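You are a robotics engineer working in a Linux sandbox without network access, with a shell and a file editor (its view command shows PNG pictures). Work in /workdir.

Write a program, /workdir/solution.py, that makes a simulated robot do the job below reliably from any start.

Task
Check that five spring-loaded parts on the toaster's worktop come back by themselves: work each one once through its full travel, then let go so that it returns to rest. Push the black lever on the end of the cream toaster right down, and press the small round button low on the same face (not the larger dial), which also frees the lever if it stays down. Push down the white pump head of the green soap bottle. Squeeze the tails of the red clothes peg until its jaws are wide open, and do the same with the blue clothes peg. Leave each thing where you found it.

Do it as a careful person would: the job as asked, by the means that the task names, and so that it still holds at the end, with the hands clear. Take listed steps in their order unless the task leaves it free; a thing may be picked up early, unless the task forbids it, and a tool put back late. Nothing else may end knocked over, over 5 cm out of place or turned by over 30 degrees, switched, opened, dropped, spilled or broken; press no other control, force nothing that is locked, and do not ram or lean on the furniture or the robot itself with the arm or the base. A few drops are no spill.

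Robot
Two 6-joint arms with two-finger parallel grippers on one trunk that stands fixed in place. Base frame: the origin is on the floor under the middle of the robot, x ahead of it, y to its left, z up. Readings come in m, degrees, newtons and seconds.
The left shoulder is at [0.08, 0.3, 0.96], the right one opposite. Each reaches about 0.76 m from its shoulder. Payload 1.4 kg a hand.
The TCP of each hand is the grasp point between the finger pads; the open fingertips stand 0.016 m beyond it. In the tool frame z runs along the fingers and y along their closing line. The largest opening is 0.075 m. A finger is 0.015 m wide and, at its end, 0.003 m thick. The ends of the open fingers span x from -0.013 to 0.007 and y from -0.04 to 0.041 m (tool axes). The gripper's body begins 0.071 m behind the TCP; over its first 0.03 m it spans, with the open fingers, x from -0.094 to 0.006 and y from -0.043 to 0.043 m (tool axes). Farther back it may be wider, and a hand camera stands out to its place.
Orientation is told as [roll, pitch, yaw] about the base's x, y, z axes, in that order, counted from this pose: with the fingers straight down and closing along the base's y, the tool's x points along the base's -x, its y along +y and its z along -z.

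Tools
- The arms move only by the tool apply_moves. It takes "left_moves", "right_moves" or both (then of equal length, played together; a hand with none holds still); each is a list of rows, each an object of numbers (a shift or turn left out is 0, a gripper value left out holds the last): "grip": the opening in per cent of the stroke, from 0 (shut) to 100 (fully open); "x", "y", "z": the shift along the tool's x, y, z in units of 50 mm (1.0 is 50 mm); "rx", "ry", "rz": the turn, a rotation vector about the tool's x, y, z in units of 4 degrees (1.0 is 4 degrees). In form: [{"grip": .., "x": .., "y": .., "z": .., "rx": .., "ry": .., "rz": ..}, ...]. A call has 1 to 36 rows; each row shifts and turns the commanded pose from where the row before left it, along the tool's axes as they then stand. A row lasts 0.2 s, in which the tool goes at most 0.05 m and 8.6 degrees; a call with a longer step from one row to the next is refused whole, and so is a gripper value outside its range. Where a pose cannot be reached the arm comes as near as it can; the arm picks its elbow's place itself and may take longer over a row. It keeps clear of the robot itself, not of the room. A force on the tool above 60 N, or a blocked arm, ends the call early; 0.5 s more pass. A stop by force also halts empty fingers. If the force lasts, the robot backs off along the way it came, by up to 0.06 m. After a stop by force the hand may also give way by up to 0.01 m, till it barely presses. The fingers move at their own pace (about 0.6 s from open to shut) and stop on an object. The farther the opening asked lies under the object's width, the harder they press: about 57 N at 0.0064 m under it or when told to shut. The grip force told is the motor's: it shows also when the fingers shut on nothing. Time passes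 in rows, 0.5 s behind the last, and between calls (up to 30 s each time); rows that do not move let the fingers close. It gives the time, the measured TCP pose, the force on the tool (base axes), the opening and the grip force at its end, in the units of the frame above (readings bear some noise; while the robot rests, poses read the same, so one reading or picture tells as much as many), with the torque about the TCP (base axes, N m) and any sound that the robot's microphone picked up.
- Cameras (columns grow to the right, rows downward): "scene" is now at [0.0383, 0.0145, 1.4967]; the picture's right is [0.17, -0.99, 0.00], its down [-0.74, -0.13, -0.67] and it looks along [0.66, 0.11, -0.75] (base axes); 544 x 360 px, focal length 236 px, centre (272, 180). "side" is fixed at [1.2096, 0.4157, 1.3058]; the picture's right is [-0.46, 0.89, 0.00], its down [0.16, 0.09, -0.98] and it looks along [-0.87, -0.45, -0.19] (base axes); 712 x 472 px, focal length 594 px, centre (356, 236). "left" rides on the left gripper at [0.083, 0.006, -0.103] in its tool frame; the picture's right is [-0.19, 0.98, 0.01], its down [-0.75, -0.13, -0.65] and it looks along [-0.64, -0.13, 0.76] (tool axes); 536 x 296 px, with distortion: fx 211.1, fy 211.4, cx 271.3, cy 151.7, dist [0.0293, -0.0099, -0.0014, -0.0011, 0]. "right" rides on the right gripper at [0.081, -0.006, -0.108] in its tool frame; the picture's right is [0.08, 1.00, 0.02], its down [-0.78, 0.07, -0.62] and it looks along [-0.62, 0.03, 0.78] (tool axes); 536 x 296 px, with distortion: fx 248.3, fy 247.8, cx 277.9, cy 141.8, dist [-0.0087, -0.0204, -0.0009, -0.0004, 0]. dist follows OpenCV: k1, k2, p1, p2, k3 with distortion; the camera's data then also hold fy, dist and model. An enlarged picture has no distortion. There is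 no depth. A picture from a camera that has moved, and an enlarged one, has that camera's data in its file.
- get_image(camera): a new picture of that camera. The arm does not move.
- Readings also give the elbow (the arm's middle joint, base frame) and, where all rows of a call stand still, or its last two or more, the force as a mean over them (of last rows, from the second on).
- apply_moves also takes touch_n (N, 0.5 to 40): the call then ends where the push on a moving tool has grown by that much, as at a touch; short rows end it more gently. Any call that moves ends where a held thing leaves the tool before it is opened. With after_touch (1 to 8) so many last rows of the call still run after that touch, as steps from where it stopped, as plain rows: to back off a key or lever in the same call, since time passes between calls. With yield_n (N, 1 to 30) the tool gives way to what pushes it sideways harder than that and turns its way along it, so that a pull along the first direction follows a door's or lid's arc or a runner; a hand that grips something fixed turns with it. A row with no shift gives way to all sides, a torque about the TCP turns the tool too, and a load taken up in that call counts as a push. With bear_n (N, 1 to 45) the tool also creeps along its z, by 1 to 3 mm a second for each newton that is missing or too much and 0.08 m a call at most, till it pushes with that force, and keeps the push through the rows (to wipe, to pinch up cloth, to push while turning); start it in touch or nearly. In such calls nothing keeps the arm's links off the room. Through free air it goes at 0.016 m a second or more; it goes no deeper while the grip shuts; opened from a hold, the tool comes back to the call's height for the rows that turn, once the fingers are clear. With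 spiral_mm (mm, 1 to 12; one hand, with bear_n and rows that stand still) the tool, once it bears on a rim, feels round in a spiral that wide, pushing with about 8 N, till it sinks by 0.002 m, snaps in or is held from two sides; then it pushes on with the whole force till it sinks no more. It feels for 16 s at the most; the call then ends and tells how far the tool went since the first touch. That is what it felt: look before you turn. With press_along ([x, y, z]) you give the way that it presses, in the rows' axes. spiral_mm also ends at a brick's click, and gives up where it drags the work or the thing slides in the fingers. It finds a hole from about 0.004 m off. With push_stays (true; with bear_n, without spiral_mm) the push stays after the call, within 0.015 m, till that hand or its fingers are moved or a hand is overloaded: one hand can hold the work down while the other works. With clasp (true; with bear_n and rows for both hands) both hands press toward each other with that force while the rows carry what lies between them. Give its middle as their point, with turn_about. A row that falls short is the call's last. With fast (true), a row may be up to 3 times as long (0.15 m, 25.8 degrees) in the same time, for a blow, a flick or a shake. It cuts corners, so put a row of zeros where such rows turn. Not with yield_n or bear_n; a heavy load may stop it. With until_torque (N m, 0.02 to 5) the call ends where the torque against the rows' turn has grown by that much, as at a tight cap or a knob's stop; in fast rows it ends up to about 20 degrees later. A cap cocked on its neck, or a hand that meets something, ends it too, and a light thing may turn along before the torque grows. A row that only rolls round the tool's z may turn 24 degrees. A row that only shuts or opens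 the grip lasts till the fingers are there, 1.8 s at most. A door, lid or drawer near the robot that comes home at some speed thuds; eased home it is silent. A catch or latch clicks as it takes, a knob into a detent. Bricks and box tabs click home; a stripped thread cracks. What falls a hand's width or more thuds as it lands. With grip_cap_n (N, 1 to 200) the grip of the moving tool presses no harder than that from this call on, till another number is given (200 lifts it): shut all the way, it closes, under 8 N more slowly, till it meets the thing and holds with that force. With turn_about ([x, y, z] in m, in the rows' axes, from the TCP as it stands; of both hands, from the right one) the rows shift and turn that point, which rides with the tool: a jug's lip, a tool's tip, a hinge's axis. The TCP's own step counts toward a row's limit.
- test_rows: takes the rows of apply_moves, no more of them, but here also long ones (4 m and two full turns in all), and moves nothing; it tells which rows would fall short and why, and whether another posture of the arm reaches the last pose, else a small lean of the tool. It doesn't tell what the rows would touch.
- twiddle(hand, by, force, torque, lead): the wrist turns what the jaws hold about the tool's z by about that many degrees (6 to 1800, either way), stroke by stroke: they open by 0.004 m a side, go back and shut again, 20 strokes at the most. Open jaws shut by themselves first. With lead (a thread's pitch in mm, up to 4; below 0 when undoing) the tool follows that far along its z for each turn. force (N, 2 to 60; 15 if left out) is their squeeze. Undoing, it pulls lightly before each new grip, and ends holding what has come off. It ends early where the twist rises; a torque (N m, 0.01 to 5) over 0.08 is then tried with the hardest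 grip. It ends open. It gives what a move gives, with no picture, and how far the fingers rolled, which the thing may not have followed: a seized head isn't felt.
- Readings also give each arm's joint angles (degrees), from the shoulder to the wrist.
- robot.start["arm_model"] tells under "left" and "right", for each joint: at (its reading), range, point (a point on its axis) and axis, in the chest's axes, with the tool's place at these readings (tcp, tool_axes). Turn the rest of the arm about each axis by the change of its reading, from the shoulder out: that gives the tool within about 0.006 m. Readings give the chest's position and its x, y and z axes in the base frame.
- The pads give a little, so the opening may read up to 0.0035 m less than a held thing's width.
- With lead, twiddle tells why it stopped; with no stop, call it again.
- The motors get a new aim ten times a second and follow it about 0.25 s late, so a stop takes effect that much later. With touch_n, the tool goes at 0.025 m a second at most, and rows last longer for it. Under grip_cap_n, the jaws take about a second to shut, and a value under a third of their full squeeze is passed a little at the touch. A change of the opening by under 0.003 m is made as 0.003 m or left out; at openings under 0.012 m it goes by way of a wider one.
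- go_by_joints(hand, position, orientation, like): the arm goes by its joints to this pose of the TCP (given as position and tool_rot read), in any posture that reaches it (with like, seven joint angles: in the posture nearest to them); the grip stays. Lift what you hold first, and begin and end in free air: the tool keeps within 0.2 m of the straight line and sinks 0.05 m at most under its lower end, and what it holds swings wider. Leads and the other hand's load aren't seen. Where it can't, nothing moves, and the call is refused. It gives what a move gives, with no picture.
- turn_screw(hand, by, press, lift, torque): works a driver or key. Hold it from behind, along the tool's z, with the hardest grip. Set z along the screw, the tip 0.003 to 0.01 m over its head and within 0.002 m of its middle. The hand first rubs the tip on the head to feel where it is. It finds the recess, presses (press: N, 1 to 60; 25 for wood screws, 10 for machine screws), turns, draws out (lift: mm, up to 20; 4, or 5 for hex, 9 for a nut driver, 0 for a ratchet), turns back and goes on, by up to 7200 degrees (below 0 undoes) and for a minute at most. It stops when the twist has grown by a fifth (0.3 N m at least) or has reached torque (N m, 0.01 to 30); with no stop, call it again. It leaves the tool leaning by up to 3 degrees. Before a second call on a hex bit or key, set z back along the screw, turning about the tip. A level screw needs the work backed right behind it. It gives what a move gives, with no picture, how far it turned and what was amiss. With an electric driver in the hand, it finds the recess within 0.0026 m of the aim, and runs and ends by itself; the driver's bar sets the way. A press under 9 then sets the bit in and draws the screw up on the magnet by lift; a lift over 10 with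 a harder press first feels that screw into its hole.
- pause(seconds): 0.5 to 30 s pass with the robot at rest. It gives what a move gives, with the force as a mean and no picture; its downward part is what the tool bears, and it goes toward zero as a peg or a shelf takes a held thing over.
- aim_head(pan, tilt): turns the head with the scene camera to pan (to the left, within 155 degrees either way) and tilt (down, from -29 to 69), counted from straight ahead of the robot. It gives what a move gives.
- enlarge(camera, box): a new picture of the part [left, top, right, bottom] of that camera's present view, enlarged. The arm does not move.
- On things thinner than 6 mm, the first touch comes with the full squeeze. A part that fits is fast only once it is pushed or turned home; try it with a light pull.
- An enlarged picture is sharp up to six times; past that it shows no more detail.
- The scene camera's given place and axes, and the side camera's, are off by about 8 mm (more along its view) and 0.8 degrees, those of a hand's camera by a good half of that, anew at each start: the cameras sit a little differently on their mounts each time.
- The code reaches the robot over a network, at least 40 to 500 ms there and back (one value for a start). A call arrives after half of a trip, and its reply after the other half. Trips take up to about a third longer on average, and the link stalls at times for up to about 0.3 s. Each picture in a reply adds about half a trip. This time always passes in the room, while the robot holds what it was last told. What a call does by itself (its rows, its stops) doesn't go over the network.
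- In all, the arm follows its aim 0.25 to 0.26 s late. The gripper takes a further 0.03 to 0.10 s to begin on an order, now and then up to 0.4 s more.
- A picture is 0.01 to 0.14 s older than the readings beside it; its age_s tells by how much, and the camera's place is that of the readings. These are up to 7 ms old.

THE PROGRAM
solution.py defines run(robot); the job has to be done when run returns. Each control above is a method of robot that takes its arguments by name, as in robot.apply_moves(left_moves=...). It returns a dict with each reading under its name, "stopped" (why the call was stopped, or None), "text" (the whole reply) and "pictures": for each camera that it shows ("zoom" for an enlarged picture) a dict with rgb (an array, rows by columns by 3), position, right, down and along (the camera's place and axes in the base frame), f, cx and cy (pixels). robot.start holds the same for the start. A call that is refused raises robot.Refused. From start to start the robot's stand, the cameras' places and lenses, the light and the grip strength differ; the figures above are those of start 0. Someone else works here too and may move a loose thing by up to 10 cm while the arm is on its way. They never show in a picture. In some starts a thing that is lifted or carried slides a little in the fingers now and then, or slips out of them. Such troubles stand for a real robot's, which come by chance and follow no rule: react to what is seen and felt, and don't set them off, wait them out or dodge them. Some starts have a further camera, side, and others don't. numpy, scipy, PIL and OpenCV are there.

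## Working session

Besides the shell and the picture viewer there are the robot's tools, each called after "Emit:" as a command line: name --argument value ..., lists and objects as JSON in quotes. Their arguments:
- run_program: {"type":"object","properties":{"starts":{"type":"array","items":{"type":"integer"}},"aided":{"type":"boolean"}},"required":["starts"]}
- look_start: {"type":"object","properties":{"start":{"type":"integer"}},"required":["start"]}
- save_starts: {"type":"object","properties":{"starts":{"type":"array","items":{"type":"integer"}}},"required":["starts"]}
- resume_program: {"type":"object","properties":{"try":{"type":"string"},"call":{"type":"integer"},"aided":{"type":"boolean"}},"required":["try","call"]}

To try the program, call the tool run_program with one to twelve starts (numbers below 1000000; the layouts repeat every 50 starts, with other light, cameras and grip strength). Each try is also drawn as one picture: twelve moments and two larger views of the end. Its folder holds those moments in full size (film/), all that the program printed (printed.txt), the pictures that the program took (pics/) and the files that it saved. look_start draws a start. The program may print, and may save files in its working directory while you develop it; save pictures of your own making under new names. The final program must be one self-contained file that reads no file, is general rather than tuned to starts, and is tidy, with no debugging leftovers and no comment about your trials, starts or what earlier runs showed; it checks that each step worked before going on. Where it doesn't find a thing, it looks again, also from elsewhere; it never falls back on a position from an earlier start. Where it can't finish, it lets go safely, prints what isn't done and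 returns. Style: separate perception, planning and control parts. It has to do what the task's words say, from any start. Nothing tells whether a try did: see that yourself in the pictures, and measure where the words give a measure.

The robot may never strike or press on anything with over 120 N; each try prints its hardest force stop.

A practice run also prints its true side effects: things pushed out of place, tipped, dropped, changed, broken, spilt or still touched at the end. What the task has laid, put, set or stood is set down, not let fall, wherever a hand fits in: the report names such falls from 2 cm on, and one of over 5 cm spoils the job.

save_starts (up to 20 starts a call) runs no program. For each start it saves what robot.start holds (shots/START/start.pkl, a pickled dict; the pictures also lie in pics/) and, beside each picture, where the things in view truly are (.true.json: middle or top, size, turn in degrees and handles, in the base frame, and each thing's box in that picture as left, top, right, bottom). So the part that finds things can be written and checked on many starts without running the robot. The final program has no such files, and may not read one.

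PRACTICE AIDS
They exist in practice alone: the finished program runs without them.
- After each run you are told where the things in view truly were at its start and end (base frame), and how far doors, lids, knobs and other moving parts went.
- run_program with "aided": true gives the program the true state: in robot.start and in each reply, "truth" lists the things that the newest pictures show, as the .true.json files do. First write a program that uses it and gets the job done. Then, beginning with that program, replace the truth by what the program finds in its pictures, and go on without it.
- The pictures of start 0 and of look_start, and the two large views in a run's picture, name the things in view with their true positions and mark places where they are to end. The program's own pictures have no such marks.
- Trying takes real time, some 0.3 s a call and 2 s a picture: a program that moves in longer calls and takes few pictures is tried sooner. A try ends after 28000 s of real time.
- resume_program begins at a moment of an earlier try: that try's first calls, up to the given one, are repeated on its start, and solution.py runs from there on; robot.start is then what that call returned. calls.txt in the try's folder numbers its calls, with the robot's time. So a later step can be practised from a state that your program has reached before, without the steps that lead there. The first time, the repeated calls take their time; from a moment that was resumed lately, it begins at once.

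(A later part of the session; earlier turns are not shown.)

```bash
cd /workdir && wc src/*.py && cat src/a_shapes.py src/b_percept.py
```

```text
  245  1241 10087 src/a_shapes.py
  269  1633 13895 src/b_percept.py
  312  2000 16906 src/c_plan.py
  309  1519 14824 src/d_control.py
  168   815  8018 src/e_job.py
 1303  7208 63730 total
"""Works the toaster lever, its button, the soap pump and two clothes pegs once each.

The head camera finds each thing. The hand camera then fits the thing's shape, which also
tells how far the arm truly lies from its readings. The joints are soft, so a part is pressed
by aiming the joints past their place by just the angles that give the wanted force.

Parts: geometry, shapes, perception, planning, control, the job. Units: m, rad, N.
"""
import copy
import itertools
from dataclasses import dataclass

import cv2
import numpy as np
from scipy.linalg import block_diag
from scipy.spatial.distance import cdist
from scipy.spatial.transform import Rotation

# ------------------------------------------------------------------------------ geometry

DEG = np.pi / 180
X_AXIS, Y_AXIS, UP = np.eye(3)
FINGERS_DOWN = np.diag([-1.0, 1.0, -1.0])


class Setback(Exception):
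    """A step did not work out; it may be tried again after a new look."""


def unit(vectors):
    return vectors / np.linalg.norm(vectors, axis=-1, keepdims=True)


def rotation(axis, angles):
    """Rotation matrices about one axis, for one angle or an array of them."""
    cross = np.cross(np.eye(3), axis)
    angles = np.asarray(angles, float)[..., None, None]
    return np.eye(3) + np.sin(angles) * cross + (1 - np.cos(angles)) * (cross @ cross)


def rotation_vector(matrices):
    vectors = Rotation.from_matrix(matrices.reshape(-1, 3, 3)).as_rotvec()
    return vectors.reshape(matrices.shape[:-1])


def turned(matrices, vectors):
    return np.einsum("...ij,...j->...i", matrices, vectors)


def hand_axes(heading, lean, roll=0.0, tip_over=0.0):
    """Tool axes: fingers leaning from straight down toward a heading, tipped sideways, rolled."""
    return (rotation(UP, heading) @ rotation(X_AXIS, tip_over) @ rotation(-Y_AXIS, lean)
            @ FINGERS_DOWN @ rotation(UP, roll))


def grid(*values):
    """All combinations of the values, one in a row; for three pairs, the corners of a box."""
    return np.array(list(itertools.product(*values)), float)


def rounded_box(xs, ys, zs, radius):
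    corners = grid(*[(low + radius, high - radius) for low, high in (xs, ys, zs)])
    ball = np.array([unit(d) for d in grid(*[(-1, 0, 1)] * 3) if d.any()])
    return (corners[:, None] + radius * ball).reshape(-1, 3)


def lathed(profile, degrees=range(0, 360, 12)):
    """Points of a round solid about z, from (radius, height) pairs."""
    angles = np.array(degrees) * DEG
    return np.array([(r * np.cos(a), r * np.sin(a), z) for r, z in profile for a in angles])


def box_distance(points, corners):
    outside = np.maximum(corners.min(0) - points, points - corners.max(0))
    return np.linalg.norm(np.maximum(outside, 0), axis=-1) + np.minimum(outside.max(-1), 0)


# -------------------------------------------------------------------------------- shapes

PLACE, HEIGHT, YAW, SCALE, TRAVEL = slice(0, 3), 2, 3, 4, 5


class Thing:
    """A thing on the worktop. Its state is x, y, z, yaw, scale and its sprung part's travel."""

    RESTS = (0.0,)
    SPREAD = (0.02, 0.02, 0.02, 6 * DEG, 0, 0)
    MOST_STROKES = 4
    CRISP_SHARE = 0.6

    def __init__(self, name, *colours):
        self.name, self.colours = name, colours
        self.state = None

    def to_base(self, points, state=None):
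        state = self.state if state is None else state
        return state[PLACE] + state[SCALE] * np.asarray(points) @ rotation(UP, state[YAW]).T

    def to_local(self, points):
        return (points - self.state[PLACE]) @ rotation(UP, self.state[YAW]) / self.state[SCALE]

    def with_travel(self, travel):
        return np.append(self.state[:TRAVEL], travel)

    def forward(self):
        return rotation(UP, self.state[YAW])[:, 0]

    def variants(self, guess):
        """The states from which a fit has to begin so as not to miss the true one."""
        return [guess]

    def corners(self, state=None):
        """Points all round its coloured pieces, in the base frame."""
        state = self.state if state is None else state
        return self.to_base(np.vstack(sum(self.layers(state[TRAVEL]), [])), state)

    def marks(self, travel):
        """A few points from each of its coloured pieces, in the base frame."""
        pieces = sum(self.layers(travel), [])
        return self.to_base(np.vstack([piece[::len(piece) // 8] for piece in pieces]))

    def distance(self, points):
        local = self.to_local(points)
        return np.min([box_distance(local, block) for block in self.blocks()], axis=0)

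    def blocks(self):
        return self.layers(self.state[TRAVEL])[0]

    def layers(self, travel):
        """For each of its colours, the convex pieces that show it."""
        raise NotImplementedError


class Toaster(Thing):
    """Origin on the worktop under the middle of the end face; x points into the toaster."""

    STROKE = 0.076
    RESTS = (0.0, STROKE)
    SAFE_PUSH = 13      # a level push under which it does not slide
    BODY = grid((0, 0.27), (-0.085, 0.085), (0, 0.175))
    TOP = grid((0.012, 0.258), (-0.065, 0.065), (0.175, 0.19))
    SLOT = np.vstack([grid((-0.0012, -0.0006), (-0.0035, 0.0035), [0.0724]),
                      grid((-0.0012, 0.0037), (-0.0035, 0.0035), [0.16])])
    PART = rounded_box((-0.0247, -0.0036), (-0.0165, 0.0165), (0.1527, 0.163), 0.003)
    BUTTON = lathed([(0.0054, -0.004), (0.0064, -0.003), (0.0064, 0)])[:, ::-1] + (0, 0.03, 0.038)
    DIAL = lathed([(0.0111, -0.01), (0.0117, -0.001)])[:, ::-1] + (0, -0.03, 0.038)
    SPOTS = np.array([(-0.016, 0, 0.163)])
    BUTTON_FACE, TOP_SPOT = np.array([(-0.004, 0.03, 0.038), (0.03, -0.01, 0.19)])
    BLOB_MIDDLES = (BUTTON.mean(0), DIAL.mean(0))
    BLOB_AREA = (0.5e-4, 10e-4)
    YAWS = np.arange(-100, 61, 8) * DEG

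    def layers(self, travel):
        return [[self.SLOT, self.PART - travel * UP, self.BUTTON, self.DIAL]]

    def blocks(self):
        return super().blocks() + [self.BODY, self.TOP]


class Bottle(Thing):
    """Origin under the middle of the bottle; x points along the spout."""

    STROKE = 0.016
    MOST_STROKES = 2    # each one gives a dose of soap
    RADIUS, TOP = 0.032, 0.135
    BODY = lathed([(0.03, 0), (0.0315, 0.004), (RADIUS, 0.105), (0.0303, 0.1105), (0.013, 0.1245)])
    LABEL = lathed([(RADIUS + 0.001, 0.027), (RADIUS + 0.001, 0.086)], range(-84, 85, 12))
    PART = rounded_box((-0.014, 0.05), (-0.012, 0.012), (0.1585, 0.1705), 0.004)
    SPOTS = np.array([(-0.003, 0, 0.1705), (0.037, 0, 0.1705)])
    BLOB_MIDDLES = (np.array([0, 0, 0.07]),)
    BLOB_AREA = (15e-4, 120e-4)
    YAWS = (0.0,)
    CRISP_SHARE = 0.42

    def layers(self, travel):
        return [[self.BODY], [self.LABEL], [self.PART - travel * UP]]

    def distance(self, points):
        local = self.to_local(points)
        section = np.stack([np.hypot(local[..., 0], local[..., 1]), local[..., 2]], axis=-1)
        body = box_distance(section, grid((-self.RADIUS, self.RADIUS), (0, self.TOP)))
        return np.minimum(body, box_distance(local, self.PART))


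class Peg(Thing):
    """Origin under the pivot; x points to the tails."""

    STROKE = 16 * DEG
    TAIL, TAIL_WIDTH, THICKNESS = 0.038, 0.0175, 0.0095
    SQUEEZED_WIDTH = (0.004, 0.009)
    HALF = np.array([(x, y, z) for z in (0, THICKNESS) for x, y in [
        (-0.0335, 0), (-0.0335, 0.0038), (0, 0.0065), (0.038, 0.0087), (0.038, 0.0063), (-0.001, 0)]])
    BLOB_MIDDLES = (np.array([0.003, 0, 0.005]),)
    BLOB_AREA = (2e-4, 20e-4)
    YAWS = np.arange(0, 360, 10) * DEG
    SPREAD = (0.02, 0.02, 0, 4 * DEG, 0.03, 0)

    def __init__(self, name, colour):
        super().__init__(name, colour)
        self.overlap = 0.0105   # how much of the tails the fingers are to cover
        self.as_found = None    # its state before it was first touched

    def layers(self, travel):
        half = self.HALF @ rotation(UP, travel / 2)
        return [[half, half * (1, -1, 1)]]

    def way_back(self, state, spot=np.zeros(3)):
        """The shift of a spot, and the turn, that would lay it as it was found."""
        turn = (self.as_found[YAW] - state[YAW] + np.pi) % (2 * np.pi) - np.pi
        return self.to_base(spot, self.as_found) - self.to_base(spot, state), turn

    def variants(self, guess):
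        return [np.append(guess[PLACE], (guess[YAW] + flip, size, guess[TRAVEL]))
                for flip in (0, np.pi) for size in (0.95, 1.05)]


# The gripper in its tool frame; y of a finger counts from its pad.
FINGER_END = np.vstack([grid((-0.006, 0.0055), (0.0002, 0.0028), [0.0148]),
                        grid((-0.028, 0.0058), (0.0004, 0.0072), [-0.0112])])
FINGER_ROOT = np.vstack([FINGER_END[4:], grid((-0.094, 0.006), (0, 0.028), [-0.058, -0.07])])
GRIPPER_BODY = grid((-0.094, 0.006), (-0.045, 0.045), (-0.087, -0.066))
PAD_EDGE = np.vstack([np.linspace(a, b, 20) for a, b in itertools.pairwise(
    [(0.007, 0, -0.01), (0.007, 0, 0.016), (-0.006, 0, 0.016), (-0.022, 0, -0.003)])])
FINGER_BACK = np.array([(x, np.interp(z, (-0.058, -0.0112, 0.0148), (0.028, 0.0072, 0.0028)), z)
                        for z in np.linspace(-0.05, 0.0148, 28)
                        for x in np.linspace(0.85 * z - 0.0185, 0.0055, 12)])
PAD_MIDDLE = np.array([-0.002, 0, 0.009])
FULL_GAP = 0.075

# Balls (x, y, z, radius) that cover a finger, its end first, and the rest of the gripper.
FINGER_BALLS = np.array([(0.003, 0.001, 0.012, 0.004), (-0.006, 0.001, 0.011, 0.004),
                         (0, 0.004, -0.02, 0.007), (-0.025, 0.004, -0.017, 0.006),
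                         (-0.003, 0.011, -0.042, 0.01), (-0.045, 0.008, -0.038, 0.009),
                         (-0.002, 0.02, -0.063, 0.009), (-0.045, 0.02, -0.06, 0.009),
                         (-0.07, 0.015, -0.055, 0.009), (-0.087, 0.018, -0.063, 0.009)])
BODY_BALLS = np.vstack([grid((-0.004, -0.044, -0.084), (-0.033, 0, 0.033), [-0.077], [0.012]),
                        grid([-0.044], [0], (-0.11, -0.14, -0.175), [0.034]),
                        [(-0.08, 0, -0.1, 0.02)]])


def both_fingers(points, gap):
    outer = points + (0, gap / 2, 0)
    return [outer, outer * (1, -1, 1)]


# ---------------------------------------------------------------------------- perception

class View:
    """A picture with its pinhole camera."""

    def __init__(self, picture):
        self.rgb = np.asarray(picture["rgb"], np.float32)
        self.size = np.array(self.rgb.shape[1::-1])
        self.origin = np.array(picture["position"], float)
        self.axes = np.column_stack([picture[key] for key in ("right", "down", "along")])
        self.focal = picture["f"]
        self.centre = np.array([picture["cx"], picture["cy"]]) - 0.5
        self.tones = {}

    def project(self, points, camera=None):
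        """Pixels of points; camera is (origin, axes) where it differs from the picture's data."""
        origin, axes = camera or (self.origin, self.axes)
        seen = (points - origin) @ axes
        return self.centre + self.focal * seen[..., :2] / np.maximum(seen[..., 2:], 0.01)

    def draw(self, thing, state, camera=None):
        """The pixels of the thing's pieces, layer by layer."""
        return [[self.project(thing.to_base(piece, state), camera) for piece in layer]
                for layer in thing.layers(state[TRAVEL])]

    def on_level(self, pixel, height):
        ray = self.axes @ np.append((pixel - self.centre) / self.focal, 1)
        return self.origin + ray * (height - self.origin[2]) / min(ray[2], -1e-3)

    def box_round(self, pixels, margin):
        """A box in the picture's own proportions that holds the pixels, for an enlargement."""
        low = np.clip(pixels.min(0) - margin, 0, self.size)
        high = np.clip(pixels.max(0) + margin, 0, self.size)
        half = self.size / 2 * np.clip(((high - low) / self.size).max(), 1 / 6, 1)
        middle = np.clip((low + high) / 2, half, self.size - half)
        return [int(round(v)) for v in np.concatenate([middle - half, middle + half])]

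    def tone(self, colour):
        """How much each pixel is of that colour, from about 0 to 1, whatever the light."""
        if colour not in self.tones:
            rgb = cv2.GaussianBlur(self.rgb, (0, 0), 0.7)
            bright = rgb.max(-1)
            light = cv2.morphologyEx(bright, cv2.MORPH_CLOSE, np.ones((121, 121), np.uint8))
            light = cv2.blur(np.maximum(light, 0.7 * np.percentile(bright, 80)), (41, 41)) + 1
            red, green, blue = np.moveaxis(rgb, -1, 0) / light
            self.tones = {"mixed": None,
                          "black": np.clip(1.3 - 1.6 * bright / light, 0, 1),
                          "white": rgb.min(-1) / light,
                          "red": np.minimum(6.5 * above_ground(excess(red, green)), 1),
                          "green": np.clip(0.3 + 4.5 * excess(green, np.maximum(red, blue)), -0.3, 1),
                          "blue": np.minimum(4 * above_ground(excess(blue, red)), 1)}
        return self.tones[colour]


def excess(channel, other):
    return (channel - other) / (channel + other + 0.1)


def above_ground(image):
    """How far the narrow parts of an image rise above their surroundings."""
    smooth = cv2.blur(image, (15, 15))
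    ground = cv2.morphologyEx(smooth, cv2.MORPH_OPEN, np.ones((161, 161), np.uint8))
    return image - np.maximum(ground, np.percentile(smooth, 30))


def paint(size, shapes):
    """A mask of the convex hulls of sets of pixels."""
    mask = np.zeros(tuple(size[::-1]), np.uint8)
    for pixels in shapes:
        hull = cv2.convexHull(np.round(pixels * 8).astype(np.int32))
        cv2.fillConvexPoly(mask, hull, 1, shift=3)
    return mask


def sample(image, pixels):
    pixels = np.asarray(pixels, np.float32)
    return cv2.remap(image, pixels[..., 0], pixels[..., 1], cv2.INTER_LINEAR,
                     borderMode=cv2.BORDER_REPLICATE)


def best_shifts(tone, candidates, reach, grain=1):
    """For each set of shapes, the best contrast across its outline within reach pixels, and where.

    grain is the number of pixels by which the shapes may miss the edges and still count.
    """
    tone = cv2.resize(tone, None, fx=1 / grain, fy=1 / grain, interpolation=cv2.INTER_AREA)
    size, reach, found = np.array(tone.shape[::-1]), int(reach / grain), []
    for shapes in candidates:
        shapes = [(shape + 0.5) / grain - 0.5 for shape in shapes]
        low = np.clip(np.vstack(shapes).min(0), -reach, size).astype(int) - 8
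        high = np.clip(np.vstack(shapes).max(0), 0, size + reach).astype(int) + 9
        mask = paint(high - low, [shape - low for shape in shapes]).astype(np.float32)
        pattern = cv2.GaussianBlur(mask, (0, 0), 1) - cv2.GaussianBlur(mask, (0, 0), 3)
        window = cv2.getRectSubPix(tone, tuple(map(int, high - low + 2 * reach)),
                                   tuple(map(float, (low + high - 1) / 2)))
        _, score, _, corner = cv2.minMaxLoc(cv2.matchTemplate(window, pattern, cv2.TM_CCORR))
        found.append((score / ((pattern * mask).sum() + 1), grain * (np.array(corner) - reach)))
    return tuple(map(np.array, zip(*found)))


def outline(shapes, hidden):
    """Points along the visible outline of overlapping convex shapes.

    Gives the matrix that makes these points from the shapes' stacked pixels, and their normals.
    """
    pixels, size = np.vstack(shapes), np.array(hidden.shape[::-1])
    firsts = np.cumsum([0] + [len(shape) for shape in shapes])
    blends, normals = [], []
    for first, shape in zip(firsts, shapes):
        corners = first + cv2.convexHull(shape.astype(np.float32), returnPoints=False).ravel()
        following = np.roll(corners, -1)
        sides = pixels[following] - pixels[corners]
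        ends = np.cumsum(np.append(0, np.linalg.norm(sides, axis=1)))
        along = np.arange(0.5, ends[-1], max(2.5, ends[-1] / 300))
        share, side = np.modf(np.interp(along, ends, np.arange(len(ends))))
        side, rows = side.astype(int), np.arange(len(along))
        blend = np.zeros((len(along), len(pixels)))
        blend[rows, corners[side]] = 1 - share
        blend[rows, following[side]] = share
        blends.append(blend)
        normals.append(unit(sides[side])[:, ::-1] * (1, -1))
    blend, normals = np.vstack(blends), np.vstack(normals)
    beside = np.round(blend @ pixels + 2.5 * normals).astype(int)
    keep = ((beside > 5) & (beside < size - 6)).all(1)
    covered = paint(size, shapes) | hidden
    keep[keep] = covered[beside[keep, 1], beside[keep, 0]] == 0
    return blend[keep], normals[keep]


def nearest_edges(tone, points, normals, reach):
    """How far along each normal the tone falls most steeply, and whether it clearly does."""
    if not len(points):
        return np.zeros(0), np.zeros(0, bool)
    steps = np.arange(-reach - 1.5, reach + 1.6, 0.5)
    profiles = sample(tone, points[:, None] + steps[:, None] * normals[:, None])
    falls, steps = profiles[:, :-4] - profiles[:, 4:], steps[2:-2]
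    best = 1 + (falls * np.exp(-0.7 * (steps / reach) ** 2))[:, 1:-1].argmax(1)
    before, peak, after = (falls[np.arange(len(best)), best + k] for k in (-1, 0, 1))
    fraction = np.clip((after - before) / np.maximum(4 * peak - 2 * (before + after), 1e-6), -1, 1)
    return steps[best] + 0.5 * fraction, peak > 0.1


def match_outline(tones, layers, hidden, reach):
    """The outline of layers of shapes, the last in front, and how it misses their tones' edges."""
    parts = []
    for tone, shapes in zip(tones[::-1], layers[::-1]):
        blend, normals = outline(shapes, hidden | (tone is None))
        parts.append((blend, normals, *nearest_edges(tone, blend @ np.vstack(shapes), normals, reach)))
        hidden = hidden | cv2.dilate(paint(hidden.shape[::-1], shapes), np.ones((5, 5)))
    blends, *rest = zip(*parts[::-1])
    return block_diag(*blends), *map(np.concatenate, rest)


def share_met(fit):
    return fit[1]


def fit_outline(tones, draw, guess, spread, reach, grain, hidden=None):
    """Adjusts numbers till the layers that draw(numbers) gives lie on the edges of their tones.

    spread tells how far each number may well be from the guess, and reach by how many pixels
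    the shapes may be off. Gives the numbers and the share of the outline that met an edge.
    """
    hidden = np.zeros(tones[0].shape, np.uint8) if hidden is None else hidden
    free = np.diag(spread)[np.asarray(spread) > 0]

    def pixels(change):
        return np.vstack(sum(draw(guess + change @ free), []))

    def settle(change, shift):
        bleed = 0.0     # pixels by which blur spreads the tones past the outline
        for search in np.geomspace(3 + 4 * grain, 2.5, 9):
            layers = [[shape + shift for shape in layer] for layer in draw(guess + change @ free)]
            blend, normals, misses, clear = match_outline(tones, layers, hidden, search)
            if len(normals) < 25:
                return guess, 0.0
            misses, unknowns = misses - bleed, np.append(change, bleed)
            weights = clear / (1 + (3 * misses / search) ** 2) * min(1.0, 100 / len(misses))
            moves = np.array([pixels(change + 0.01 * way) for way in np.eye(len(free))])
            slopes = (blend @ (moves - pixels(change)) * normals).sum(-1) / 0.01
            slopes = np.vstack([slopes, np.ones(len(misses))])
            unknowns += np.linalg.solve(slopes * weights @ slopes.T + np.eye(len(unknowns)),
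                                        slopes * weights @ (misses + normals @ shift) - unknowns)
            change, bleed, shift = unknowns[:-1], unknowns[-1], np.zeros(2)
        return guess + change @ free, np.mean(clear & (np.abs(misses) < 2))

    changes = np.random.default_rng(0).normal(size=(20 * grain, len(free)))
    changes[0] = 0
    visible = np.where(hidden, np.median(tones[0]), tones[0])
    scores, shifts = best_shifts(visible, [draw(numbers)[0] for numbers in guess + changes @ free],
                                 reach, grain)
    return max((settle(changes[i], shifts[i]) for i in np.argsort(-scores)[:grain]),
               key=share_met)


def fit_in_view(view, thing, guess, reach, hidden=None):
    """The best fit of a thing in a picture by the head camera."""
    tones = [view.tone(colour) for colour in thing.colours]
    return max((fit_outline(tones, lambda state: view.draw(thing, state), variant, thing.SPREAD,
                            reach, 1 + reach // 20, hidden) for variant in thing.variants(guess)),
               key=share_met)


def likely_states(view, thing, worktop):
    """States that put the thing on blobs of its colour within the arms' reach, the best first."""
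    tone = view.tone(thing.colours[0])
    coloured = tone > np.median(tone) + 0.42
    _, _, stats, middles = cv2.connectedComponentsWithStats(coloured.astype(np.uint8))
    found = []
    for area, pixel in zip(stats[1:, cv2.CC_STAT_AREA], middles[1:]):
        spots = [view.on_level(pixel, worktop + middle[2]) for middle in thing.BLOB_MIDDLES]
        pixel_size = (spots[0] - view.origin) @ view.axes[:, 2] / view.focal
        if np.hypot(*spots[0][:2]) > 0.9 or not (
                thing.BLOB_AREA[0] < area * pixel_size ** 2 < thing.BLOB_AREA[1]):
            continue
        states = [np.append(spot - rotation(UP, yaw) @ middle, (yaw, 1, travel))
                  for spot, middle in zip(spots, thing.BLOB_MIDDLES)
                  for yaw in thing.YAWS for travel in thing.RESTS]
        scores, _ = best_shifts(tone, [view.draw(thing, state)[0] for state in states],
                                2 + area ** 0.5 / 5)
        found += [(scores[i], states[i]) for i in np.argsort(-scores)[:2]]
    return [state for score, state in sorted(found, key=lambda pair: -pair[0])[:6] if score > 0.08]


def with_spout(view, bottle, guess):
    """A bottle's state with the yaw in which its white head points."""
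    state, _ = fit_outline([view.tone(colour) for colour in bottle.colours[:-1]],
                           lambda numbers: view.draw(bottle, numbers)[:-1],
                           guess, (0.02, 0.02, 0.01, 0, 0, 0), 12, 1)
    states = np.tile(state, (60, 1))
    states[:, YAW] = np.arange(0, 360, 6) * DEG
    scores, _ = best_shifts(view.tone("white"), [view.draw(bottle, each)[-1] for each in states], 2)
    return states[scores.argmax()]


def sightings(view, thing, worktop, hidden):
    """States in which the thing fits an overview picture, the best first."""
    guesses = likely_states(view, thing, worktop)
    if isinstance(thing, Bottle):
        guesses = [with_spout(view, thing, guess) for guess in guesses]
    fits = [fit_in_view(view, thing, guess, 12, hidden) for guess in guesses]
    fits.sort(key=share_met, reverse=True)
    return [state for state, met in fits[:2] if met > thing.CRISP_SHARE]


def fit_mount(view, mount, gap):
    """The hand camera's true place on the tool, from the fingertips that it sees."""
    (origin, axes), tone = mount, view.tone("black")

    def draw(place, piece=None):
        fingers = both_fingers(FINGER_END if piece is None else piece, gap)
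        return [view.project(finger, (place, axes)) for finger in fingers]
    places = origin + np.linspace(-0.015, 0.015, 11)[:, None] * unit(origin)
    scores, shifts = best_shifts(tone, [draw(at) + draw(at, FINGER_ROOT) for at in places], 70, 3)
    origin, shift = places[scores.argmax()], shifts[scores.argmax()]
    origin = origin - axes[:, :2] @ shift * (-origin @ axes[:, 2]) / view.focal
    for grain in (3, 1, 1):
        hidden = cv2.dilate(paint(view.size, draw(origin, FINGER_ROOT)), np.ones((11, 11)))
        origin, met = fit_outline([tone], lambda place: [draw(place)], origin, [0.005] * 3, 0,
                                  grain, hidden)
    return (origin, axes), met


def gripper_mask(view, mount, gap):
    pieces = both_fingers(FINGER_END, gap) + both_fingers(FINGER_ROOT, gap) + [GRIPPER_BODY]
    mask = paint(view.size, [view.project(piece, mount) for piece in pieces])
    return cv2.dilate(mask, np.ones((2 * int(view.focal / 100) + 3,) * 2, np.uint8))
```

```bash
cd /workdir && cat src/c_plan.py
```

```text
# ------------------------------------------------------------------------------ planning

ELBOW, SWIVEL = 2, 4


class ArmModel:
    """One arm's kinematics and bulk. All methods take one posture or an array of postures."""

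    STRAIGHTEST_ELBOW = 31 * DEG
    STIFFNESS = np.array([80.0, 80, 80, 10, 10, 10])
    MOST_SHIFT, MOST_TWIST, MOST_FORCE = 0.208, 38 * DEG, 48

    def __init__(self, start, side):
        data = start["arm_model"][side]
        chest, chest_axes = np.array(start["chest position"]), np.array(start["chest axes"])
        self.used = [i for i, axis in enumerate(data["axis"]) if any(axis)]
        self.reference = np.array(data["at"])[self.used] * DEG
        self.points = chest + np.array(data["point"])[self.used] @ chest_axes
        self.hinges = unit(np.array(data["axis"])[self.used] @ chest_axes)
        self.tcp, self.axes = read_pose(start, side)
        self.low, self.high = (np.array(data["range"])[self.used] + (2, -2)).T * DEG
        self.low[ELBOW] = self.STRAIGHTEST_ELBOW
        self.wide_view = View(start["pictures"][side])
        self.mount = ((self.wide_view.origin - self.tcp) @ self.axes,
                      self.axes.T @ self.wide_view.axes)

    def chain(self, joints):
        """The TCP, the tool's axes, and a point and the direction of each joint's axis."""
        turn, shift, points, hinges = np.eye(3), np.zeros(joints.shape[:-1] + (3,)), [], []
        for i, (point, hinge) in enumerate(zip(self.points, self.hinges)):
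            points.append(turn @ point + shift)
            turn = turn @ rotation(hinge, joints[..., i] - self.reference[i])
            hinges.append(turn @ hinge)
            shift = points[-1] - turn @ point
        return turn @ self.tcp + shift, turn @ self.axes, np.stack(points, -2), np.stack(hinges, -2)

    def pose(self, joints, tool_point=np.zeros(3)):
        tcp, axes, _, _ = self.chain(joints)
        return tcp + turned(axes, tool_point), axes

    def camera(self, joints):
        origin, axes = self.pose(joints, self.mount[0])
        return origin, axes @ self.mount[1]

    def lead(self, joints, tool_point, force):
        """The angles by which the joints' aim has to lead for the tool point to push with a force."""
        tcp, axes, points, hinges = self.chain(joints)
        point = tcp + turned(axes, tool_point)
        return np.cross(hinges, point[..., None, :] - points) @ force / self.STIFFNESS

    def give(self, joints, tool_point, direction):
        """How far the big joints yield to a newton; the less, the more an error of aim pushes."""
        return self.lead(joints, tool_point, direction)[..., :3] ** 2 @ self.STIFFNESS[:3]

    def strength(self, joints, tool_point, direction):
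        """The most force along a direction that the soft joints bear in a posture."""
        forces = np.arange(self.MOST_FORCE) + 1
        aims = joints + np.multiply.outer(forces, self.lead(joints, tool_point, direction))
        (place, axes), (aimed_places, aimed_axes) = self.pose(joints), self.pose(aims)
        shifts = np.linalg.norm(aimed_places - place, axis=-1)
        twists = np.linalg.norm(rotation_vector(aimed_axes @ np.swapaxes(axes, -1, -2)), axis=-1)
        in_range = ((aims >= self.low) & (aims <= self.high)).all(-1)
        return (in_range & (shifts < self.MOST_SHIFT) & (twists < self.MOST_TWIST)).sum(0)

    def solve(self, place, axes, tool_point, seed, margin=0.0):
        """Joints that bring the tool point to a place, and whether the axes are met as well.

        At the end of the reach the axes give way before the place does.
        """
        joints = np.broadcast_to(seed, axes.shape[:-2] + (6,))
        low, high = self.low + margin, self.high - margin
        for weight in np.geomspace(0.3, 0.02, 24):
            tcp, now, points, hinges = self.chain(joints)
            point = tcp + turned(now, tool_point)
            miss, twist = place - point, rotation_vector(axes @ np.swapaxes(now, -1, -2))
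            slopes = np.concatenate([np.cross(hinges, point[..., None, :] - points),
                                     weight * hinges], -1)
            error = np.concatenate([miss, weight * twist], -1)[..., None]
            for _ in range(2):
                normal = slopes @ np.swapaxes(slopes, -1, -2) + (0.05 * weight) ** 2 * np.eye(6)
                step = np.linalg.solve(normal, slopes @ error)[..., 0]
                stuck = ((joints <= low) & (step < 0)) | ((joints >= high) & (step > 0))
                slopes = slopes * ~stuck[..., None]
            step /= np.maximum(1, np.abs(step).max(-1, keepdims=True) / 0.4)
            joints = np.clip(joints + step, low, high)
        met = (np.linalg.norm(miss, axis=-1) < 0.001) & (np.linalg.norm(twist, axis=-1) < DEG)
        return joints, met

    def balls(self, joints, gap):
        """Centres and radii of balls that cover hand and forearm; the first four: fingertips."""
        fingers = np.stack(both_fingers(FINGER_BALLS[:, :3], gap), 1).reshape(-1, 3)
        housing = self.mount[0] - 0.013 * self.mount[1][:, 2]
        stalk = np.linspace(housing, (-0.015, 0, housing[2]), 6)
        tcp, axes, points, hinges = self.chain(joints)
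        hand = np.vstack([fingers, BODY_BALLS[:, :3], stalk]) @ np.swapaxes(axes, -1, -2)
        elbow, wrist, motor = points[..., 2, :], points[..., 3, :], points[..., 4, :]
        motor = motor + 0.6 * hinges[..., 4, :] * (
            (motor - wrist) * hinges[..., 4, :]).sum(-1, keepdims=True)
        links = [motor] + [wrist + share * (elbow - wrist) for share in (0, 0.25, 0.5)]
        radii = np.concatenate([np.repeat(FINGER_BALLS[:, 3], 2), BODY_BALLS[:, 3],
                                [0.019] + [0.008] * 5, [0.04] * 4])
        return np.concatenate([tcp[..., None, :] + hand, np.stack(links, -2)], -2), radii

    def share_in_view(self, joints, points, gap):
        """How much of the points the hand camera would show beside the fingers."""
        view, (origin, axes) = self.wide_view, self.camera(joints)
        clear = 1.0 - gripper_mask(view, self.mount, gap).astype(np.float32)
        clear = cv2.blur(np.pad(clear[12:-12, 12:-12], 12), (15, 15))
        return sample(clear, view.project(points, (origin[..., None, :], axes))).mean(-1)


def read_pose(readings, side):
    turn = Rotation.from_euler("xyz", readings[side + "_tool_rot"], degrees=True).as_matrix()
    return np.array(readings[side + "_position"]), turn @ FINGERS_DOWN


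class Worktop:
    """What is known of the worktop and of the things on it."""

    USUAL_HEIGHT = 0.9
    COOKWARE = grid((-0.08, 0.5), (0.04, 0.5), (0, 0.095))    # room left to pans, from the bottle

    def __init__(self):
        self.height = self.USUAL_HEIGHT
        self.toaster = Toaster("toaster", "black")
        self.bottle = Bottle("soap bottle", "green", "mixed", "white")
        self.pegs = [Peg("red peg", "red"), Peg("blue peg", "blue")]
        self.things = [self.toaster, self.bottle, *self.pegs]
        self.busy_arm = None    # the balls of an arm that holds a part down and waits for help

    def clearance(self, model, joints, gap, target=None):
        """The room round the arm. Near a target, the fingertips may touch it and the worktop."""
        centres, radii = model.balls(joints, gap)
        room = centres[..., 2] - self.height
        if target is not None:
            room = np.minimum(room, target.distance(centres))
            room[..., :4] = np.inf
            room[..., 4:8] += 0.012
        for thing in self.things:
            if thing is not target and thing.state is not None:
                room = np.minimum(room, thing.distance(centres))
        if self.busy_arm is not None:
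            between = cdist(centres.reshape(-1, 3), self.busy_arm[0]) - self.busy_arm[1]
            room = np.minimum(room, between.min(1).reshape(room.shape))
        if self.bottle.state is not None:
            room = np.minimum(room, box_distance(centres - self.bottle.state[PLACE], self.COOKWARE))
        return (room - radii).min(-1)


@dataclass
class Contact:
    """Where a thing is to be touched, with the ways in which the hand might be held for it."""
    thing: Thing
    spot: np.ndarray        # in the thing's frame
    direction: np.ndarray   # of the last move, in the thing's frame
    stroke: float
    gap: float
    axes: np.ndarray
    tool_points: np.ndarray
    costs: np.ndarray


class Approach:
    """One way of making a contact. It keeps its own copy of the thing, as its arm sees it."""

    def __init__(self, contact, index):
        self.contact, self.thing = contact, copy.copy(contact.thing)
        self.axes, self.tool_point = contact.axes[index], contact.tool_points[index]

    def direction(self):
        return rotation(UP, self.thing.state[YAW]) @ self.contact.direction

    def place(self, short_by=0.0):
        return self.thing.to_base(self.contact.spot) - short_by * self.direction()


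def leaning_contact(thing, spot, piece, stroke):
    """Ways to lay the shut fingers on a piece. Level and swung aside, the wrist bears the most."""
    heading, lean, roll = grid(range(-100, 101, 4), range(54, 91, 4), (-90, 90)).T * DEG
    axes = hand_axes(heading, lean, roll)
    in_thing = rotation(UP, -thing.state[YAW]) @ axes
    backs = (np.vstack(both_fingers(FINGER_BACK, 0)) - PAD_MIDDLE) @ np.swapaxes(in_thing, -1, -2)
    over_piece = box_distance(backs[..., :2] + spot[:2], piece[:, :2]) < -0.002
    heights = np.where(over_piece, backs[..., 2], np.inf)
    lowest = heights.min(1, keepdims=True)
    off_spot = np.where(heights < lowest + 0.001, np.linalg.norm(backs[..., :2], axis=-1), 0)
    return Contact(thing, spot, -UP, stroke, 0.0, axes, PAD_MIDDLE + lowest * in_thing[:, 2],
                   (off_spot.max(1) / 0.015) ** 4)


def poking_contact(toaster):
    """Ways to press the button with the end of the shut fingers."""
    heading, lean, roll = grid(range(-60, 41, 10), range(30, 86, 5), range(-90, 91, 15)).T * DEG
    axes = hand_axes(heading, lean, roll)
    push = toaster.forward() @ axes
    leading = np.exp(push @ PAD_EDGE.T / 0.001)
    tool_points = leading @ PAD_EDGE / leading.sum(1, keepdims=True)
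    costs = 4 * (1 - push[:, 2]) ** 2 + 4 * np.minimum(push[:, 0], 0) ** 2 + push[:, 1] ** 4
    return Contact(toaster, toaster.BUTTON_FACE, X_AXIS, 0.0, 0.0, axes, tool_points, costs)


def pinching_contact(peg):
    """Ways to stand the fingers beside a peg so that they cover only the ends of its tails."""
    flip, askew, lean, tip_over = grid((0, 180), range(-25, 26, 5), range(-28, 45, 4),
                                       range(-20, 21, 4)).T * DEG
    axes = hand_axes(peg.state[YAW] + flip + askew, lean, tip_over=tip_over)
    in_peg = rotation(UP, -peg.state[YAW]) @ axes
    edges = np.array(both_fingers(PAD_EDGE, peg.TAIL_WIDTH))[:, None] @ np.swapaxes(in_peg, -1, -2)
    lowest = edges[..., 2].min((0, 2))
    along = np.where(edges[..., 2] < lowest[:, None] + 0.8 * peg.THICKNESS, edges[..., 0], np.inf)
    inmost = np.take_along_axis(edges, along.argmin(-1)[..., None, None], 2)[:, :, 0]
    middle = inmost.mean(0) + np.ptp(inmost, axis=0) * X_AXIS / 4
    tool_points = turned(np.swapaxes(in_peg, -1, -2), np.column_stack([middle[:, :2], lowest]))
    costs = (askew / DEG / 10) ** 2 + np.abs(tip_over / DEG / 8) ** 3 + ((lean / DEG - 5) / 28) ** 2
    spot = (peg.TAIL - peg.overlap / peg.state[SCALE]) * X_AXIS
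    return Contact(peg, spot, -UP, 0.0, peg.TAIL_WIDTH + 0.019, axes, tool_points, costs)


def shortfall(value, wanted):
    return np.maximum(1 - value / wanted, 0) ** 2


def best_approach(worktop, model, seed, contact, tried_axes):
    """The cost, the approach and its lookout posture that suit an arm best."""
    thing, every = contact.thing, Approach(contact, slice(None))
    costs, joints = contact.costs.copy(), np.tile(seed, (len(contact.costs), 1))
    for axes in tried_axes:
        costs += 2 * shortfall(np.linalg.norm(rotation_vector(contact.axes @ axes.T), axis=1), 1)
    for depth in (contact.stroke, -0.02):
        left = np.flatnonzero(np.isfinite(costs))
        if not len(left):
            return np.inf, None, None
        joints[left], met = model.solve(every.place(-depth), contact.axes[left],
                                        contact.tool_points[left], joints[left], margin=6 * DEG)
        room = worktop.clearance(model, joints[left], contact.gap, thing)
        marks = thing.marks(thing.state[TRAVEL] + max(depth, 0))
        costs[left] += np.where(met & (room > 0.005), 8 * shortfall(room, 0.025), np.inf)
        costs[left] += 3 * shortfall(model.share_in_view(joints[left], marks, contact.gap), 1)
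        if contact.stroke:
            strength = model.strength(joints[left], contact.tool_points[left], every.direction())
            costs[left] += 0.4 * (model.MOST_FORCE - strength)
            costs[left] += 6 * shortfall(np.sin(joints[left, SWIVEL]), 0.5)
        else:
            give = model.give(joints[left], contact.tool_points[left], every.direction())
            costs[left] += 4 * shortfall(joints[left, ELBOW], 65 * DEG) + 8 * shortfall(give, 0.002)
    plans = []
    for i in np.argsort(costs)[:5]:
        approach = Approach(contact, i)
        cost, posture = best_lookout(worktop, model, joints[i], approach)
        plans.append((costs[i] + cost, approach, posture))
    return min(plans, key=lambda plan: plan[0])


def best_lookout(worktop, model, near, approach):
    """The cost and posture of a place well clear of all from which the thing is seen."""
    contact, across = approach.contact, np.linspace(-0.05, 0.05, 5)
    standoffs = grid(across, across, (0.02, 0.04, 0.07)) - 0.03 * approach.direction()
    joints, met = model.solve(approach.place() + standoffs,
                              np.tile(approach.axes, (len(standoffs), 1, 1)), approach.tool_point,
                              near, margin=6 * DEG)
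    marks = contact.thing.marks(contact.thing.state[TRAVEL])
    costs = (12 * shortfall(worktop.clearance(model, joints, contact.gap), 0.055)
             + 12 * shortfall(worktop.clearance(model, (joints + near) / 2, contact.gap), 0.025)
             + 8 * shortfall(model.share_in_view(joints, marks, contact.gap), 1)
             + 5 * np.linalg.norm(standoffs, axis=1) + 0.5 * ~met)
    best = costs.argmin()
    return costs[best], joints[best]


def best_release(worktop, model, joints, approach, shift, turn):
    """The tool's place and axes that shift and turn a held peg as far as may be; it may roll."""
    parts, shares, rolls = grid((0, 0.5, 1), np.linspace(0, 1, 9), np.arange(-24, 25, 3) * DEG).T
    place = model.pose(joints, approach.tool_point)[0] + np.outer(parts, shift)
    axes = rotation(UP, shares * turn) @ rotation(approach.thing.forward(), rolls) @ approach.axes
    postures, met = model.solve(place, axes, approach.tool_point, joints, margin=3 * DEG)
    room = np.min([worktop.clearance(model, each, approach.contact.gap, approach.contact.thing)
                   for each in (postures, (joints + postures) / 2)], axis=0)
    costs = (((1 - shares) * turn / DEG / 8) ** 2 + (rolls / DEG / 12) ** 2
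             + ((1 - parts) * np.linalg.norm(shift) / 0.012) ** 2 + 8 * shortfall(room, 0.025))
    costs[~met | (room < 0.003) | (np.abs(postures - joints).max(1) > 60 * DEG)] = np.inf
    if not np.isfinite(costs.min()):
        return place[0], approach.axes
    return place[costs.argmin()], axes[costs.argmin()]


def route(worktop, model, start, goal, gap):
    """Postures along a smooth curve from start to goal, bowed away from what is in between."""
    share = np.linspace(0, 1, 30)[:, None]
    bows = np.zeros((1, 6))
    for count, size in ((150, 20), (80, 8)):
        jitter = np.random.default_rng(0).normal(0, size * DEG, (count, 6))
        bows = np.vstack([bows, bows + jitter])
        paths = start + share * (goal - start) + 4 * share * (1 - share) * bows[:, None]
        paths = np.clip(paths, np.min([model.low + 5 * DEG, start, goal], 0),
                        np.max([model.high - 5 * DEG, start, goal], 0))
        room = worktop.clearance(model, paths, gap)
        best = (100 * (np.maximum(1 - room / 0.06, 0) ** 3).mean(1) + (bows ** 2).sum(1)).argmin()
        bows = bows[[best]]
    if room[best].min() < min(0.015, room[best, 0] - 0.004, room[best, -1] - 0.004):
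        raise Setback("no clear way for the arm")
    return paths[best]


def way_from_rest(model, posture):
    """Postures from a rest beside the head's view to a posture, coming straight down on it."""
    outward, (place, axes) = np.sign(model.tcp[1]), model.pose(posture)
    rest, _ = model.solve(model.points[1] + (0.27, 0.04 * outward, 0.12),
                          hand_axes(8 * DEG * outward, 35 * DEG), np.zeros(3), posture)
    above, _ = model.solve(place + 0.09 * UP, axes, np.zeros(3), posture)
    return np.array([rest, above, posture])
```

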